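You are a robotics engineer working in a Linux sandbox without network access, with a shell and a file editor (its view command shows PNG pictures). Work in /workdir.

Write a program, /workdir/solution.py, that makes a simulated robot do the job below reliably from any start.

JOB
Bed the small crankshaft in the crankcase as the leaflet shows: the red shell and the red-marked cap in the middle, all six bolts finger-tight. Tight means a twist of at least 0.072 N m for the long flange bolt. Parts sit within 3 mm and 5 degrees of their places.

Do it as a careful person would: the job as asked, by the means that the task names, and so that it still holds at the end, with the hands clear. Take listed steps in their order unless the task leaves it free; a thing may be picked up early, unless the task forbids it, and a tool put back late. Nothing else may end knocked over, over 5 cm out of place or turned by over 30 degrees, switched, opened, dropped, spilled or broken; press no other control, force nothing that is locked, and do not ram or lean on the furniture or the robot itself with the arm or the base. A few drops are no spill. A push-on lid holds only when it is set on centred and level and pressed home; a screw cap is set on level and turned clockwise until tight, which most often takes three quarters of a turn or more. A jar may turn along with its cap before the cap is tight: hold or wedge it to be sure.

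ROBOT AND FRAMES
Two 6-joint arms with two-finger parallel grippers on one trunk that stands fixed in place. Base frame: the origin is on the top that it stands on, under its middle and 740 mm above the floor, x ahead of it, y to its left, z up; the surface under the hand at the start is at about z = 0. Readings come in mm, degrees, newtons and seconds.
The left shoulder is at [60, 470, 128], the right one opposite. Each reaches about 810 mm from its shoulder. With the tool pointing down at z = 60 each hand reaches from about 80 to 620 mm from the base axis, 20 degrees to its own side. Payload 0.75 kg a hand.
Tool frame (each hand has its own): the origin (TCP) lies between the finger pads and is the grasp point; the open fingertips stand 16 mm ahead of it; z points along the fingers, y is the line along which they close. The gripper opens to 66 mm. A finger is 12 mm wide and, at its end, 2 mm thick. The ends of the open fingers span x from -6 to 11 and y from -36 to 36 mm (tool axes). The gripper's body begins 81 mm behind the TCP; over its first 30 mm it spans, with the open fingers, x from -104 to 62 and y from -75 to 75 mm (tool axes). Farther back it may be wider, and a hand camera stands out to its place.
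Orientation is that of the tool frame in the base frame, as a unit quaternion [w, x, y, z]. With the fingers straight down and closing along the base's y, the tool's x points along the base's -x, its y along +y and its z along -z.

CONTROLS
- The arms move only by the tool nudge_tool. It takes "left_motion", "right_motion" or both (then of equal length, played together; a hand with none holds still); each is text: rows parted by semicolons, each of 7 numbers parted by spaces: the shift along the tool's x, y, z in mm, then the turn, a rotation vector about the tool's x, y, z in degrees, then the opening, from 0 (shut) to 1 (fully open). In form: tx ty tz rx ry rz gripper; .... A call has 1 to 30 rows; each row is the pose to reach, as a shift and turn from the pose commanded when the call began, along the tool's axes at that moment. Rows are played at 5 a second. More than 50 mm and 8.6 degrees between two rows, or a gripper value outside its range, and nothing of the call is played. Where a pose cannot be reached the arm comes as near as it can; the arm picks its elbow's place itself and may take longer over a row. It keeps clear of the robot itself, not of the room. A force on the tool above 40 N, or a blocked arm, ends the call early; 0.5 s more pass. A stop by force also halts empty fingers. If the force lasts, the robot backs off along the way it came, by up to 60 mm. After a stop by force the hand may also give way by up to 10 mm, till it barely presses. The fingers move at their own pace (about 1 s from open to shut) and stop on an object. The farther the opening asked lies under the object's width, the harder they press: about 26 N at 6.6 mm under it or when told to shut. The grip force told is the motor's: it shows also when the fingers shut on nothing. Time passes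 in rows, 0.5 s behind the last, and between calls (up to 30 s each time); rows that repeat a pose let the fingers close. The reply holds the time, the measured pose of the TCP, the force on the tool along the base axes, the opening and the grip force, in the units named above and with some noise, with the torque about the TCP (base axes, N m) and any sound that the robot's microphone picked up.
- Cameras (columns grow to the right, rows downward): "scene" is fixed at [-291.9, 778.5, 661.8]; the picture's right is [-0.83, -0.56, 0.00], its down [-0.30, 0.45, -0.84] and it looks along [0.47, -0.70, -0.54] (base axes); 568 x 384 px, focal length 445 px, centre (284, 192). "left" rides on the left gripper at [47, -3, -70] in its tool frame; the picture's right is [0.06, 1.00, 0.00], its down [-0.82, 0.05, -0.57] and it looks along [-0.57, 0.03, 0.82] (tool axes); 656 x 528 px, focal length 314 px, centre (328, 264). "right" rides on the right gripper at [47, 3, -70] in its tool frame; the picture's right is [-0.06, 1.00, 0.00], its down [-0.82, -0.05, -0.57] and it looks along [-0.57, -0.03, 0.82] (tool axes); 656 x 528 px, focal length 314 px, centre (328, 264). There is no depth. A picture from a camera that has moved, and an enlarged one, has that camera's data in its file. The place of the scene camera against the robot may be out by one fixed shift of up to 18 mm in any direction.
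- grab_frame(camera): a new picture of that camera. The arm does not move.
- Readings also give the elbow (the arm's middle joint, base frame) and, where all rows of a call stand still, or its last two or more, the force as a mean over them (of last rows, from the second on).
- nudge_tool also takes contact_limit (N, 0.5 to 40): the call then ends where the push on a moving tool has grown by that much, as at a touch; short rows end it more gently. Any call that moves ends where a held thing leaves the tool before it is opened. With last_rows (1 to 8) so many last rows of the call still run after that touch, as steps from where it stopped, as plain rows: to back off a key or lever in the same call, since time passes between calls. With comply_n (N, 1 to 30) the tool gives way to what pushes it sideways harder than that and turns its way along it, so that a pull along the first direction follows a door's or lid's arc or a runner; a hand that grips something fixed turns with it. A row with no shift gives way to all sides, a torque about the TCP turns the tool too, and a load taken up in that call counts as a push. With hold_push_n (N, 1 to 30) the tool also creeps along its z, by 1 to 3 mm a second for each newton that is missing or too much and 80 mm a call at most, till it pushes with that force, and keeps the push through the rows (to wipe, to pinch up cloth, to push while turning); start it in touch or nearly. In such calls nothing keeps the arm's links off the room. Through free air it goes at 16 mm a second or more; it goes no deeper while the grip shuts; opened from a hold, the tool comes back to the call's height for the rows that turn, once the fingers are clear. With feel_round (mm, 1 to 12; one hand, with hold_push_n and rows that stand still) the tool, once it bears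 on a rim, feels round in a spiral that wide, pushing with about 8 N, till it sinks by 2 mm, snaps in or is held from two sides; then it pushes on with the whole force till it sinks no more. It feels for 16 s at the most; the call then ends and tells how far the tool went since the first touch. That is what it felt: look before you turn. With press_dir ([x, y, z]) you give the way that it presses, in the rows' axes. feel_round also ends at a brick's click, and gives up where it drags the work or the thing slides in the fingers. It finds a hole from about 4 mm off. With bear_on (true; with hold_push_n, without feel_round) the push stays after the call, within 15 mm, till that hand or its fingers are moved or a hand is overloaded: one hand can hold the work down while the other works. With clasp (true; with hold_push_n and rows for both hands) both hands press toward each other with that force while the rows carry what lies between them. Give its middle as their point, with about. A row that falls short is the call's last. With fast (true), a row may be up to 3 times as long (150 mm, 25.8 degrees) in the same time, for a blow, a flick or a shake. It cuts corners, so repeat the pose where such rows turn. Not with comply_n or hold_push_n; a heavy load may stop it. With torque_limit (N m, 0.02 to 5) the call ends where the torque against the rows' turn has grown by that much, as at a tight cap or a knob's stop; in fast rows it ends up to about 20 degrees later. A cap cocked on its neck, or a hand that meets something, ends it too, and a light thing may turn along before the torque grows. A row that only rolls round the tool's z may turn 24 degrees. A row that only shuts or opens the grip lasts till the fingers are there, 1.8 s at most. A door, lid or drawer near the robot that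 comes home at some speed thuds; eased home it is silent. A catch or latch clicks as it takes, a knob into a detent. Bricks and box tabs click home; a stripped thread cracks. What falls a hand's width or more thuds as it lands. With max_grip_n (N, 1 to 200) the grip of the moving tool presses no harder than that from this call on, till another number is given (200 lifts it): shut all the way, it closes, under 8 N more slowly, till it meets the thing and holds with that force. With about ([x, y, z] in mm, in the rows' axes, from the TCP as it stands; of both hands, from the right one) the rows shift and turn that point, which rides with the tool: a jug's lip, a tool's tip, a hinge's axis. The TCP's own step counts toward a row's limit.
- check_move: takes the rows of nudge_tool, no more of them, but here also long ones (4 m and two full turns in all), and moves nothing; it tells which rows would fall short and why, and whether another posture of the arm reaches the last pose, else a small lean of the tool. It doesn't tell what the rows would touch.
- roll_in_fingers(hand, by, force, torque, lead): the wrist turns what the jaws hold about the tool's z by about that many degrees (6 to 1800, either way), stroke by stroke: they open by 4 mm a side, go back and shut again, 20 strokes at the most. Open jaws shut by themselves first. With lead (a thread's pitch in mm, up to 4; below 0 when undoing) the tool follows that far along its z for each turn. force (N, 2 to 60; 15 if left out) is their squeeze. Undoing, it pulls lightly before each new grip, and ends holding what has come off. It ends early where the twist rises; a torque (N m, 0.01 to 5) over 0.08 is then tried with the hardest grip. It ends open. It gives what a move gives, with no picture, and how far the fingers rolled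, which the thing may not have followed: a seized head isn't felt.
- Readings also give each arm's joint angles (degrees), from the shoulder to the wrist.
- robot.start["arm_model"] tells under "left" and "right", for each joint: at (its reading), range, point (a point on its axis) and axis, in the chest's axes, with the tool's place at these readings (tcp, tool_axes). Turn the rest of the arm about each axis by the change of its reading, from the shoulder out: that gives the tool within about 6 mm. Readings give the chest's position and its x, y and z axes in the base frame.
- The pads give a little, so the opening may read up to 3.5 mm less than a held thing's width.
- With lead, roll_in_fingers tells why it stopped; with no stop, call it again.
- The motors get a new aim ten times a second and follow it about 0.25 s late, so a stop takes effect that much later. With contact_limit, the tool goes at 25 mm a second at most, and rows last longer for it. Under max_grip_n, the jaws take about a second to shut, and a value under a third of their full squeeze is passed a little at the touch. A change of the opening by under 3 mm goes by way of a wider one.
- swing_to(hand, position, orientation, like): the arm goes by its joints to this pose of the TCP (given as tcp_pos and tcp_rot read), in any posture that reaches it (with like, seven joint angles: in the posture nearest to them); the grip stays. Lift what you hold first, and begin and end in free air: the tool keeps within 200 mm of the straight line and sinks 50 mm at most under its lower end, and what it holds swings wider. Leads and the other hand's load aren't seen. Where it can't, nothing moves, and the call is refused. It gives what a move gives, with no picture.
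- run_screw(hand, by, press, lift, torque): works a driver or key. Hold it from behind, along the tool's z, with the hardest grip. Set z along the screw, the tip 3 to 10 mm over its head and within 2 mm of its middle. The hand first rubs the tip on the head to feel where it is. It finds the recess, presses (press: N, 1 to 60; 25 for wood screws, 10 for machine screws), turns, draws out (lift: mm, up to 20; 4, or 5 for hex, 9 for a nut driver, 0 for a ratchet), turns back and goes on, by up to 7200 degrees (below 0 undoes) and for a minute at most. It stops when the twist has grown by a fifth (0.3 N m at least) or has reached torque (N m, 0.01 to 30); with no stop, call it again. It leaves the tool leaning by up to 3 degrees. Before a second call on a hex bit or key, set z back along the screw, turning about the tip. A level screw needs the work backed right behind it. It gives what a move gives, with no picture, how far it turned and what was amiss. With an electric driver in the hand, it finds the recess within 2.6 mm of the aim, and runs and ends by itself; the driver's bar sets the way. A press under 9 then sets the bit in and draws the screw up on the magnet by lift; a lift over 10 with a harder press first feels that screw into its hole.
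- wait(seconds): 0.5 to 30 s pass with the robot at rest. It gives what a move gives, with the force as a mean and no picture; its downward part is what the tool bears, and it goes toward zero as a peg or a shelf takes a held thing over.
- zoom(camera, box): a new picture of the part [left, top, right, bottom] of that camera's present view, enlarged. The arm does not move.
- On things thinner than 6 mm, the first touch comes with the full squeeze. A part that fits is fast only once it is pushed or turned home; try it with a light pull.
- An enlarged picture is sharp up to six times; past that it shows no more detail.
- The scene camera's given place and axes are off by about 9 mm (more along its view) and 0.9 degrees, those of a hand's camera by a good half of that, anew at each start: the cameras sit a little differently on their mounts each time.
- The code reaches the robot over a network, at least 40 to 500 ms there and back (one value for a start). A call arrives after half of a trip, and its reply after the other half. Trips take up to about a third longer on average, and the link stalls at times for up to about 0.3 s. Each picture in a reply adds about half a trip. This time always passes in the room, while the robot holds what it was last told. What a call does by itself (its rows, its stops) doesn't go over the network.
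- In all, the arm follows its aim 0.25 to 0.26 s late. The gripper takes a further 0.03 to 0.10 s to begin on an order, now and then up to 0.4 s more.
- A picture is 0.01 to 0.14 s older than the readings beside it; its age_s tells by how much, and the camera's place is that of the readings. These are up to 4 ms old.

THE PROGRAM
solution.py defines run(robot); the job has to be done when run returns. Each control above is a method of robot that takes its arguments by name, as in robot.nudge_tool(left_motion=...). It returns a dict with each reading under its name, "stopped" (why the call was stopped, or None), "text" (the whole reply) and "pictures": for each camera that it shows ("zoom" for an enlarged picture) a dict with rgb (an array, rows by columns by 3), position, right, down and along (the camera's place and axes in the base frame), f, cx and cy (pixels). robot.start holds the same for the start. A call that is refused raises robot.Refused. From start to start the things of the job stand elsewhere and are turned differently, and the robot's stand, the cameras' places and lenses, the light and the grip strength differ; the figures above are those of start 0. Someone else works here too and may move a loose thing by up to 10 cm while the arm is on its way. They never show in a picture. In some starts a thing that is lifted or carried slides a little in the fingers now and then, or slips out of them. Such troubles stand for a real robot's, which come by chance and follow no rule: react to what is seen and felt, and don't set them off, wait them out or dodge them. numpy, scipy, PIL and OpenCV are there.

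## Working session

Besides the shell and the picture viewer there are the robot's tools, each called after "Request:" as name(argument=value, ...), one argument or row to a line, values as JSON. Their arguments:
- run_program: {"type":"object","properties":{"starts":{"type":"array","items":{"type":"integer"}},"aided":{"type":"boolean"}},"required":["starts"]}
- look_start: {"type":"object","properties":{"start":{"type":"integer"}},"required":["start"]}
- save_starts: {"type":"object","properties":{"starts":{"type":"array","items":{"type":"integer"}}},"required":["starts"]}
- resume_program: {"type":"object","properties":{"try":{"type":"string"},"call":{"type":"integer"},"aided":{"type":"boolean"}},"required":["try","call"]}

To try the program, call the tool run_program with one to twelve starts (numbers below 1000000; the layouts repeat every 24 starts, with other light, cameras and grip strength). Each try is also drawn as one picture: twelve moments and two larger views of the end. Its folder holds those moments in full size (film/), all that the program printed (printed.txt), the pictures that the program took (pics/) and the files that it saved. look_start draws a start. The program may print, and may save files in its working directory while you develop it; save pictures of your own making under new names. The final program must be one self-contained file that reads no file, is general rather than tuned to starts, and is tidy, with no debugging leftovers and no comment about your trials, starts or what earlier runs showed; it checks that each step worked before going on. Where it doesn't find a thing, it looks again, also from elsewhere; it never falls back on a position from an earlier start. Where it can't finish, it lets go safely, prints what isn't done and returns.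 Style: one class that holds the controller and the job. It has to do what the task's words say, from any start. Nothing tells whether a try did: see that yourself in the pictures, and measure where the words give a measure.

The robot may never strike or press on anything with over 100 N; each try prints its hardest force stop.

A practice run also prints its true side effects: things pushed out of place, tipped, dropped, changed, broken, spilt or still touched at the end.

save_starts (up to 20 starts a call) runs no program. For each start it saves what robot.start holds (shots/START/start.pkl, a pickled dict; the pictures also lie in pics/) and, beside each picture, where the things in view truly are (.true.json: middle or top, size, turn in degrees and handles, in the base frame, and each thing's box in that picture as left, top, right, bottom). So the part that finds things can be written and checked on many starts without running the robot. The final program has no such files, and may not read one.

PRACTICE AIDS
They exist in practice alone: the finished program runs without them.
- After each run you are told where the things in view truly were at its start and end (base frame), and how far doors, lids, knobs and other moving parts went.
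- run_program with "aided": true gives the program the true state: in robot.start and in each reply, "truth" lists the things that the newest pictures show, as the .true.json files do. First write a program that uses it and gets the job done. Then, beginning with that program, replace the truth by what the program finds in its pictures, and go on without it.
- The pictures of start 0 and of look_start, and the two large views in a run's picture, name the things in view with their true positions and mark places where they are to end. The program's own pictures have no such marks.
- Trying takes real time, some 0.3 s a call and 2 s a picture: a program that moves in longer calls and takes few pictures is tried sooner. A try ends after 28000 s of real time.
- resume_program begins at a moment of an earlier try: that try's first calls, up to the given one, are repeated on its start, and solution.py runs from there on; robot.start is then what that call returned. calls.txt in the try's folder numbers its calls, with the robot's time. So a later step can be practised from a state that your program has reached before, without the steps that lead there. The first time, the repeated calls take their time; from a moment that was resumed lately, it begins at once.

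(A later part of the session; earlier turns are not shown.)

```bash
cd /workdir && wc -l src/*.py && cat build.sh
```

```text
   101 src/dev_tail.py
    71 src/p1_geometry.py
   197 src/p2_edges.py
   242 src/p3_models.py
   183 src/p4_search.py
   103 src/p5_arm.py
   269 src/p6_control.py
   405 src/p7_handling.py
   211 src/p8_recovery.py
   147 src/p9_job.py
  1929 total
#!/bin/bash
cd /workdir
if [ "$1" = final ]; then cat src/p[0-9]_*.py > solution.py; else cat src/p[0-9]_*.py src/dev_tail.py exp.py > solution.py; fi
python3 -c "compile(open('solution.py').read(),'s','exec')"
```

```bash
cd /workdir && cat src/p8_recovery.py
```

```text
    # ------------------------------------------------------------ parts that have fallen

    def bodies(self, part):
        """The solids and poses of the mast and of all things but this part."""
        return [(MAST, np.eye(4))] + [(SHAPES[thing["kind"]]["solids"] + BULK.get(thing["kind"], []), thing["place"])
                                      for thing in self.things if thing is not part]

    def obstructed(self, points, part):
        """Which of the points lie in the bench, the mast or a thing other than this part."""
        return np.any([inside(apply(inv(place), points), solids) for solids, place in self.bodies(part)]
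                      + [points[:, 2] < 0], axis=0)

    def could_rest(self, part, model, place):
        """Whether a part at this pose would be borne by something, and be neither in a thing nor one itself."""
        points, core = apply(place, model["edges"][:, :3]), apply(place, model["core"])
        kin = [other for other in self.things if other is not part and family(other["kind"]) == family(part["kind"])]
        return (self.obstructed(points - 4 * Z, part).any() and self.obstructed(points + 4 * Z, part).mean() < 0.08
                and all(np.linalg.norm((core - apply(other["place"], model["core"])).mean(0)) > 10 for other in kin)
                and all(np.linalg.norm((core.mean(0) - SHOULDER[hand])[:2]) > 105 for hand in HANDS))

    def free_slots(self, part):
        """The empty places for this part, each a holder and a slot in it: its own holder's, then the crankcase's."""
        holder, kin = part["holder"], [other for other in self.things if family(other["kind"]) == family(part["kind"])]
        slots = [(holder, slot) for _, slot in CONTENTS[holder["kind"]]] if holder else []
        return [(holder, slot) for holder, slot in slots + [(self.crankcase, seat) for seat in SEATS[family(part["kind"])]]
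                if not any(other["in"] is holder and same_place(slot, other["slot"]) for other in kin)]

    def screens(self, picture, part):
        """All that may hide the fallen part in this picture."""
        return [({"solids": solids}, inv(picture["camera"]) @ place) for solids, place in self.bodies(part)]

    def guesses(self, picture, part):
        """Points where this picture may show the middle of the fallen part, the likeliest first."""
        model, screens, points = fallen_shape(part["kind"]), self.screens(picture, part), []
        found = [fit for (up, period), height in itertools.product(WAYS_UP[family(part["kind"])], model["floors"][::2])
                 for fit in scan(picture, model, period, shift(z=height + 2) @ resting(model, up), screens)]
        for share, place in sorted(found, key=lambda fit: -fit[0]):
            middle = apply(place, model["core"].mean(0))
            if share > 0.35 and self.could_rest(part, model, place) and all(np.linalg.norm(middle - point) > 15
                                                                           for point in points):
                points.append(middle)
        return points

    def recognise(self, part, pictures, point):
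        """Tries all ways of lying near a point on pictures from two sides; gives the best share of edges and pose."""
        model, seen, fits = fallen_shape(part["kind"]), inv(pictures[0]["camera"]), [(0.0, None)]
        views = [(picture, [picture["fingers"]] + self.screens(picture, part)) for picture in pictures]
        for (up, period), height in itertools.product(WAYS_UP[family(part["kind"])], model["floors"]):
            rest = shift(z=height) @ resting(model, up)
            rest = pose(-apply(rest, model["core"].mean(0)) * (1, 1, 0)) @ rest
            places = [pose(point * (1, 1, 0), rot(Z * yaw)) @ rest for yaw in range(0, period, 6)]
            if not self.obstructed(point * (1, 1, 0) + (height - 3) * Z + grid(X, Y, 20, 10), part).any():
                continue
            for _, start in sweep(pictures[0], model, [seen @ place for place in places],
                                  grid(seen[:3, 0], seen[:3, 1], 18, 1.5), views[0][1][:1], 1.5):
                for spread, doubt in ((level_spread(rest, 4, 0.7, 5), 0), ((4, 4, 4, 9, 9, 9), 0.07)):
                    place = pictures[0]["camera"] @ fit_model(views, model, start, spread, 3.0)[0]
                    if self.could_rest(part, model, place):
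                        shares = [self.fit(picture, model, place, [0.7] * 6, 1.5, others)[1] for picture, others in views]
                        fits.append((np.mean(shares) - doubt, place))
        return max(fits, key=lambda fit: fit[0])

    def examine(self, hand, part, point):
        across, pictures = unit(np.cross(Z, point - SHOULDER[hand])), []
        for aside in (-50, 50):
            self.travel(hand, at_height(pointing_down(point + aside * across), TRAVEL_HEIGHT))
            pictures.append(self.look(hand, point + grid(X, Y, 1, 2) * (30 + np.ptp(fallen_shape(part["kind"])["core"]))))
        return self.recognise(part, pictures, point)

    def hunt(self, part):
        """Looks for a fallen part, first where it was last and then all over the bench, and notes its pose."""
        last, found = part["place"][:2, 3] - (40, 0), [(0.0, None)]
        stops = [(x, y * side) for x, y in ((-60, 200), (70, 110), (200, 170), (70, 300), (250, 450)) for side in (-1, 1)]
        for x, y in sorted([tuple(last)] + stops, key=lambda stop: np.linalg.norm(stop - last)):
            hand = HANDS[int(y < 0)]
            picture = self.look_over(hand, x, y)
            for guess in list(self.guesses(picture, part))[:3]:
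                if max(share for share, _ in found) < 0.68:
                    found.append(self.examine(hand, part, guess, picture["camera"][:3, 3]))
            if max(share for share, _ in found) > 0.6:
                break
        share, place = max(found, key=lambda entry: entry[0])
        if share < 0.5:
            raise RuntimeError(f"a {part['kind']} that slipped from the fingers was not found again")
        part["place"] = place @ turn(z=heading(place[2, :2])) if part["kind"] == "bolt" else place

    def stands_ready(self, part):
        """Whether a part stands as it can be taken: upright on the bench, in its holder or in a seat."""
        if part["place"][2, 2] < np.cos(np.radians(9)):
            return False
        for holder, slot in self.free_slots(part):
            if same_place(holder["place"] @ slot, part["place"]):
                part.update({"in": holder, "slot": slot})
                return True
        if part["holder"] is None and part["place"][2, 3] < 3 and part["place"][2, 2] > np.cos(np.radians(4)):
            part["place"] = at_height(upright(part["place"]), 0)
            return True
        return False

    def bare_spot(self, hand, part):
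        """A place beside the arm with nothing on it, nor where the hand reaches out when it leans."""
        side = SIDE[hand]
        picture = self.look_over(hand, 270, 490 * side)
        spots = [np.array((x, y * side, 0.0)) for y in (460, 490, 430) for x in (290, 320, 350)]
        area = np.vstack([grid(X, Y, 50, 10), 80 * side * Y + grid(X, 0.5 * Y, 80, 10)])

        def covered(spot):
            points = (spot + area)[np.linalg.norm((spot + area - part["place"][:3, 3])[:, :2], axis=1) > 60]
            return np.sum(clutter(picture, apply(inv(picture["camera"]), points)) == 1)
        return min(spots, key=covered)

    def regrasps(self, hand, part, spot):
        """Ways (grip, goal, width) to bring a fallen part a step nearer to standing ready, the best first.

        At the bare spot a part is turned over by taking it with the hand leaning and rolling the wrist."""
        kind, model, away, ways = part["kind"], fallen_shape(part["kind"]), SIDE[hand] * Y, []
        same = [np.eye(4)] + [turn(z=180)] * (HANDLING[kind]["period"] == 180)

        def at_spot(up, outward):
            rest = resting(model, up)
            return pose(spot, rot(Z * (heading(away) - heading(rest[:3, :3] @ outward)))) @ rest

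        for alike, (up, point, closing, width, onto) in itertools.product(same, regrips(kind)):
            place = part["place"] @ alike
            if angle_between(place[2, :3], up) > 50:
                continue
            turns = angle_between(up, onto) > 1
            steps = [(up, at_spot(up, onto if turns else np.cross(up, closing)), 5)]
            there = np.linalg.norm((place[:3, 3] - spot)[:2]) < 45 and angle_between(place[:3, :3] @ onto, away) < 35
            if part["holder"] and onto[2] == 1 and (there and kind == "bolt" or not turns):
                steps += [(onto, holder["place"] @ slot @ turn(z=yaw), 0) for holder, slot in self.free_slots(part)
                          for yaw in range(0, 360, 20 if kind == "bolt" else HANDLING[kind]["period"])
                          if holder is part["holder"]]
            elif turns and there:
                steps += [(onto, at_spot(onto, up), 0)]
            for (top, goal, cost), sign in itertools.product(steps, (-1, 1)):
                ahead = -unit(np.cross(closing, np.cross(place[2, :3] + top, closing)))
                axes = np.stack([sign * np.cross(closing, ahead), sign * closing, ahead], axis=1)
                grip = pose(point + 2.5 * ahead, axes) @ pose(-FINGERTIP)
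                if within_reach(hand, place @ grip) and within_reach(hand, goal @ grip):
                    body = np.vstack([apply(where @ grip, HAND_OUTLINE) for where in (place, goal)])
                    by_leaflet = (apply(inv(self.case), body)[:, 0] > 115 + body[:, 2] / 2) & (np.abs(body[:, 1]) < 405)
                    risk = (10 * self.obstructed(apply(place @ grip, finger_outline(width + 10)), part).sum()
                            + by_leaflet.sum() - min(body[:, 2].min(), 40) / 40)
                    if not self.obstructed(body, part).any():
                        ways.append((cost + risk, alike @ grip, goal @ inv(alike), width))
        return [way[1:] for way in sorted(ways, key=lambda way: way[0])]

    def transfer(self, hand, part, grip, goal, width):
        """Takes a fallen part with this grip (the tool's pose in its frame) and puts it down at the goal."""
        model = fallen_shape(part["kind"])
        self.travel(hand, shift(z=50) @ part["place"] @ grip)
        picture = self.look(hand, apply(part["place"], model["core"].mean(0)) + grid(X, Y, 1, 2) * np.ptp(model["core"]))
        place, share = self.fit(picture, model, part["place"], level_spread(part["place"], 3, 0.2, 3), 3.0,
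                                self.occluders(picture, [part]))
        if share > 0.5:
            part["place"] = place
        if self.grasp(hand, part, part["place"] @ grip, width, 12):
            self.put_down(hand, part, goal)

    def put_down(self, hand, part, goal):
        """Sets the held part down on the bench, in its holder or in a seat, and lets go."""
        holder, width = part["holder"], self.gap(hand)
        self.travel(hand, shift(z=45) @ goal @ inv(part["held"]))
        stowing = holder and np.linalg.norm((goal - holder["place"])[:2, 3]) < 60
        if stowing:
            place, share = self.fit_standing(self.look(hand), holder, 4, (-2, 0, 2), 0.2)
            goal = (place if share > 0.45 else holder["place"]) @ inv(holder["place"]) @ goal
        part["place"], target = goal, goal @ inv(part["held"])
        if part["kind"] == "bolt" and goal[2, 2] > 0.9:
            if self.feel_for_hole(hand, shift(z=-6) @ target) is None:
                self.move(hand, shift(z=30) @ target, 3)
            self.let_go(hand, 27)
        else:
            self.sink(hand, target, 12, 0.8, 1.0, 6)
            self.move(hand, shift(z=1 if stowing else -1) @ target, 2)
            self.let_go(hand, width + 12, 50)
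        part["held"] = None
        self.call("wait", seconds=3)

    def empty_hands(self):
        """Puts what is still held back where it was taken, and opens the fingers."""
        for hand in HANDS:
            for part in self.things:
                if part["held"] is not None and self.opening[hand] == 0 and self.gap(hand) > 4:
                    self.put_down(hand, part, part["taken at"])
            if self.opening[hand] < 1:
                self.let_go(hand, self.gap(hand) + 10, 20)
        for part in self.things:
            part["held"] = None

    def recover(self, part):
        """Finds a part that has slipped from the fingers and sets it up to be taken again."""
        part.update({"in": None, "slot": None})
        for _ in range(10):
            self.empty_hands()
            self.hunt(part)
            if self.stands_ready(part):
                return
            hand = HANDS[int(part["place"][1, 3] < 0)]
            if part["holder"]:
                hand = HANDS[int(part["holder"]["place"][1, 3] < 0)]
                self.locate(hand, part["holder"], pointing_down(part["holder"]["place"][:3, 3]))
            way = next((way for way in self.regrasps(hand, part, self.bare_spot(hand, part))[:12]
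                        if self.clear(hand, part["place"] @ way[0]) and self.clear(hand, way[1] @ way[0])), None)
            if way is not None:
                self.transfer(hand, part, *way)
            elif not self.drag(hand, part):
                break
        raise RuntimeError(f"a {part['kind']} that slipped from the fingers could not be set up again")
```

```bash
cd /workdir && cat src/p9_job.py
```

```text
    # ------------------------------------------------------------ tightening

    def resists(self, hand, gap):
        """Whether the bolt in the fingers twists back harder than it did running freely, or prises them apart."""
        limit = np.median(self.free_twist[hand]) + 0.13
        if self.gap(hand) > gap + 0.7:
            return True
        return (abs(self.reading[hand + "_wrist_torque"][2]) > limit
                and abs(self.call("wait", seconds=0.5)[hand + "_wrist_torque"][2]) > limit - 0.02)

    def run_in(self, hand, bolt):
        """Turns a bolt in by half turns of the wrist, the last ones in small steps; tells whether it came to resist."""
        tips, proud = HANDLING["bolt"]["tips"], bolt["slot"][2, 3] - CAP_HEIGHT
        self.set_fingers(hand, FULL_GAP)
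        self.travel(hand, shift(z=20) @ pose(bolt["place"][:3, 3]) @ gripping(tips))
        picture = self.look(hand, apply(bolt["place"], grid(X, Y, 30, 60)))
        head = self.fit_standing(picture, bolt, 2, range(-30, 30, 10), 0.1)[0]
        first = 90 - 15 * SIDE[hand]
        grip = pose(head[:3, 3], rot(Z * (first + wrap(heading(head[:3, 0]) - first, 60)))) @ gripping(tips)
        self.set_fingers(hand, 22)
        self.move(hand, shift(z=14) @ grip)
        self.move(hand, grip, 4)
        sunk, tight = 0.0, False
        while sunk < proud + 2.5 and not tight:
            self.settle(hand, shift(z=-min(sunk, proud)) @ grip, 1.0 if sunk else 0.5, 0.8, (0.5, 0.5, 2), 3 if sunk else 12)
            self.set_fingers(hand, 0)
            step, gap = 180 if sunk < proud - 1.4 else 20, self.gap(hand)
            for _ in range(180 // step):
                self.play(hand, [self.aim[hand] @ turn(z=step * share) for share in (0.5, 1)])
                sunk += step / 360 * BOLT_PITCH
                tight = self.resists(hand, gap)
                if tight:
                    break
                self.free_twist[hand].append(abs(self.reading[hand + "_wrist_torque"][2]))
            else:
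                self.opening[hand] = 22 / FULL_GAP
                self.play(hand, [self.aim[hand] @ turn(z=angle) for angle in (0, -90, -180)])
        self.let_go(hand, 24, 22)
        bolt["slot"] = shift(z=-min(sunk, proud)) @ bolt["slot"]
        return tight

    def tighten(self, bolt):
        """Tells whether the bolt was brought to resist with its flange down on the cap."""
        hand = min(HANDS, key=lambda hand: np.linalg.norm(bolt["place"][:3, 3] - SHOULDER[hand]))
        for _ in range(5):
            tight = self.run_in(hand, bolt)
            error = self.inspect(hand, bolt)
            if error is not None:
                bolt["slot"] = at_height(bolt["slot"], max(bolt["slot"][2, 3] + error[2], CAP_HEIGHT))
            bolt["place"] = self.case @ bolt["slot"]
            if tight and bolt["slot"][2, 3] < CAP_HEIGHT + 1.3:
                return True
        return False

    # ------------------------------------------------------------ the job

    def install(self, kind, seat, relay=None):
        """Brings a part of this kind to its seat, by way of the relay seat where it takes both arms."""
        loose = [part for part in self.things if part["kind"] == kind and part["in"] is not self.crankcase]
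        part = min(loose, key=lambda part: min(np.linalg.norm(part["place"][:3, 3] - SHOULDER[hand]) for hand in HANDS))
        nominal = inv(gripping(HANDLING[kind]["tips"]))
        for attempt in range(14):
            hands = sorted(HANDS, key=lambda hand: np.linalg.norm(part["place"][:3, 3] - SHOULDER[hand]))
            ways = [(hand, goal) for goal in (seat, relay) for hand in hands if goal is not None
                    and self.grasps(hand, part) and self.approach(hand, part, goal, nominal)[0]]
            if not ways:
                raise RuntimeError(f"the {kind} lies out of reach")
            hand, goal = ways[0]
            if self.take(hand, part):
                self.set_in(hand, part, goal)
            if part["held"] is not None or (attempt % 5 == 4 and part["in"] is not self.crankcase):
                self.recover(part)
            if part["in"] is self.crankcase and self.sits(hand, part) and same_place(part["slot"], seat):
                return
        raise RuntimeError(f"the {kind} could not be set in")

    def prepare(self):
        for hand in HANDS:
            self.restore_aim(hand)
            self.move(hand, at_height(self.tool(hand), max(self.tool(hand)[2, 3], 240)))
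            self.park(hand)
        for hand in HANDS:
            self.calibrate(hand)
        if not self.read_flywheel_end():
            raise RuntimeError("the label at the flywheel end was not found")
        self.crankcase = self.add_thing("crankcase", self.case)
        standing = [self.add_thing(kind, None) for kind in ON_THE_BENCH]
        for holder in standing:
            for kind, slot in CONTENTS.get(holder["kind"], ()):
                self.add_thing(kind, None, holder, slot)
        missing = self.survey(standing)
        if missing:
            raise RuntimeError("not found: " + ", ".join(thing["kind"] for thing in missing))

    def seats(self):
        """The bearings' places along the crankcase, the one that both arms reach best coming last."""
        return sorted(SADDLES, key=lambda y: -abs(apply(self.case, y * Y)[1]))

    def fit_shells(self):
        holder = next(thing for thing in self.things if thing["kind"] == "shell holder")
        hand = HANDS[int(holder["place"][1, 3] < 0)]
        any(self.locate(hand, holder, pointing_down(holder["place"][:3, 3])) for _ in range(3))
        for y in sorted(SADDLES, key=abs):
            self.install("copper shell" if y else "red shell", shift(y=y))
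        self.put_back(holder)

    def fit_crankshaft(self):
        self.install("crankshaft", np.eye(4))

    def fit_caps(self):
        for y in self.seats():
            self.install("narrow cap" if y else "wide cap", shift(y=y), shift(y=self.seats()[-1]))

    def fit_bolts(self):
        height = CAP_HEIGHT + BOLT_PROUD
        near = min((-BOLT_X, BOLT_X), key=lambda x: apply(self.case, x * X)[0])
        for y, x in itertools.product(self.seats(), (-near, near)):
            self.install("bolt", shift(x, y, height), shift(near, self.seats()[-1], height))

    def tighten_bolts(self):
        loose = [bolt for bolt in self.contents(self.crankcase) if bolt["kind"] == "bolt" and not self.tighten(bolt)]
        if loose:
            raise RuntimeError(f"{len(loose)} of the bolts would not come tight")

    def work(self):
        """Does the steps in the leaflet's order; after one that fails, lets go and says what is left."""
        steps = {"finding the parts": self.prepare, "laying the shells": self.fit_shells,
                 "laying the crankshaft": self.fit_crankshaft, "setting the caps on": self.fit_caps,
                 "putting the bolts in": self.fit_bolts, "tightening the bolts": self.tighten_bolts}
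        try:
            for name in list(steps):
                steps[name]()
                del steps[name]
            print("Done: the crankshaft is bedded and all six bolts are finger-tight.")
        except (RuntimeError, self.robot.Refused) as trouble:
            print(f"Stopped: {trouble}. Not done: {', '.join(steps)}.")
        try:
            self.empty_hands()
            for hand in HANDS:
                self.park(hand)
        except self.robot.Refused as trouble:
            print(f"Not done: taking the hands clear ({trouble}).")


def run(robot):
    Assembler(robot).work()
```

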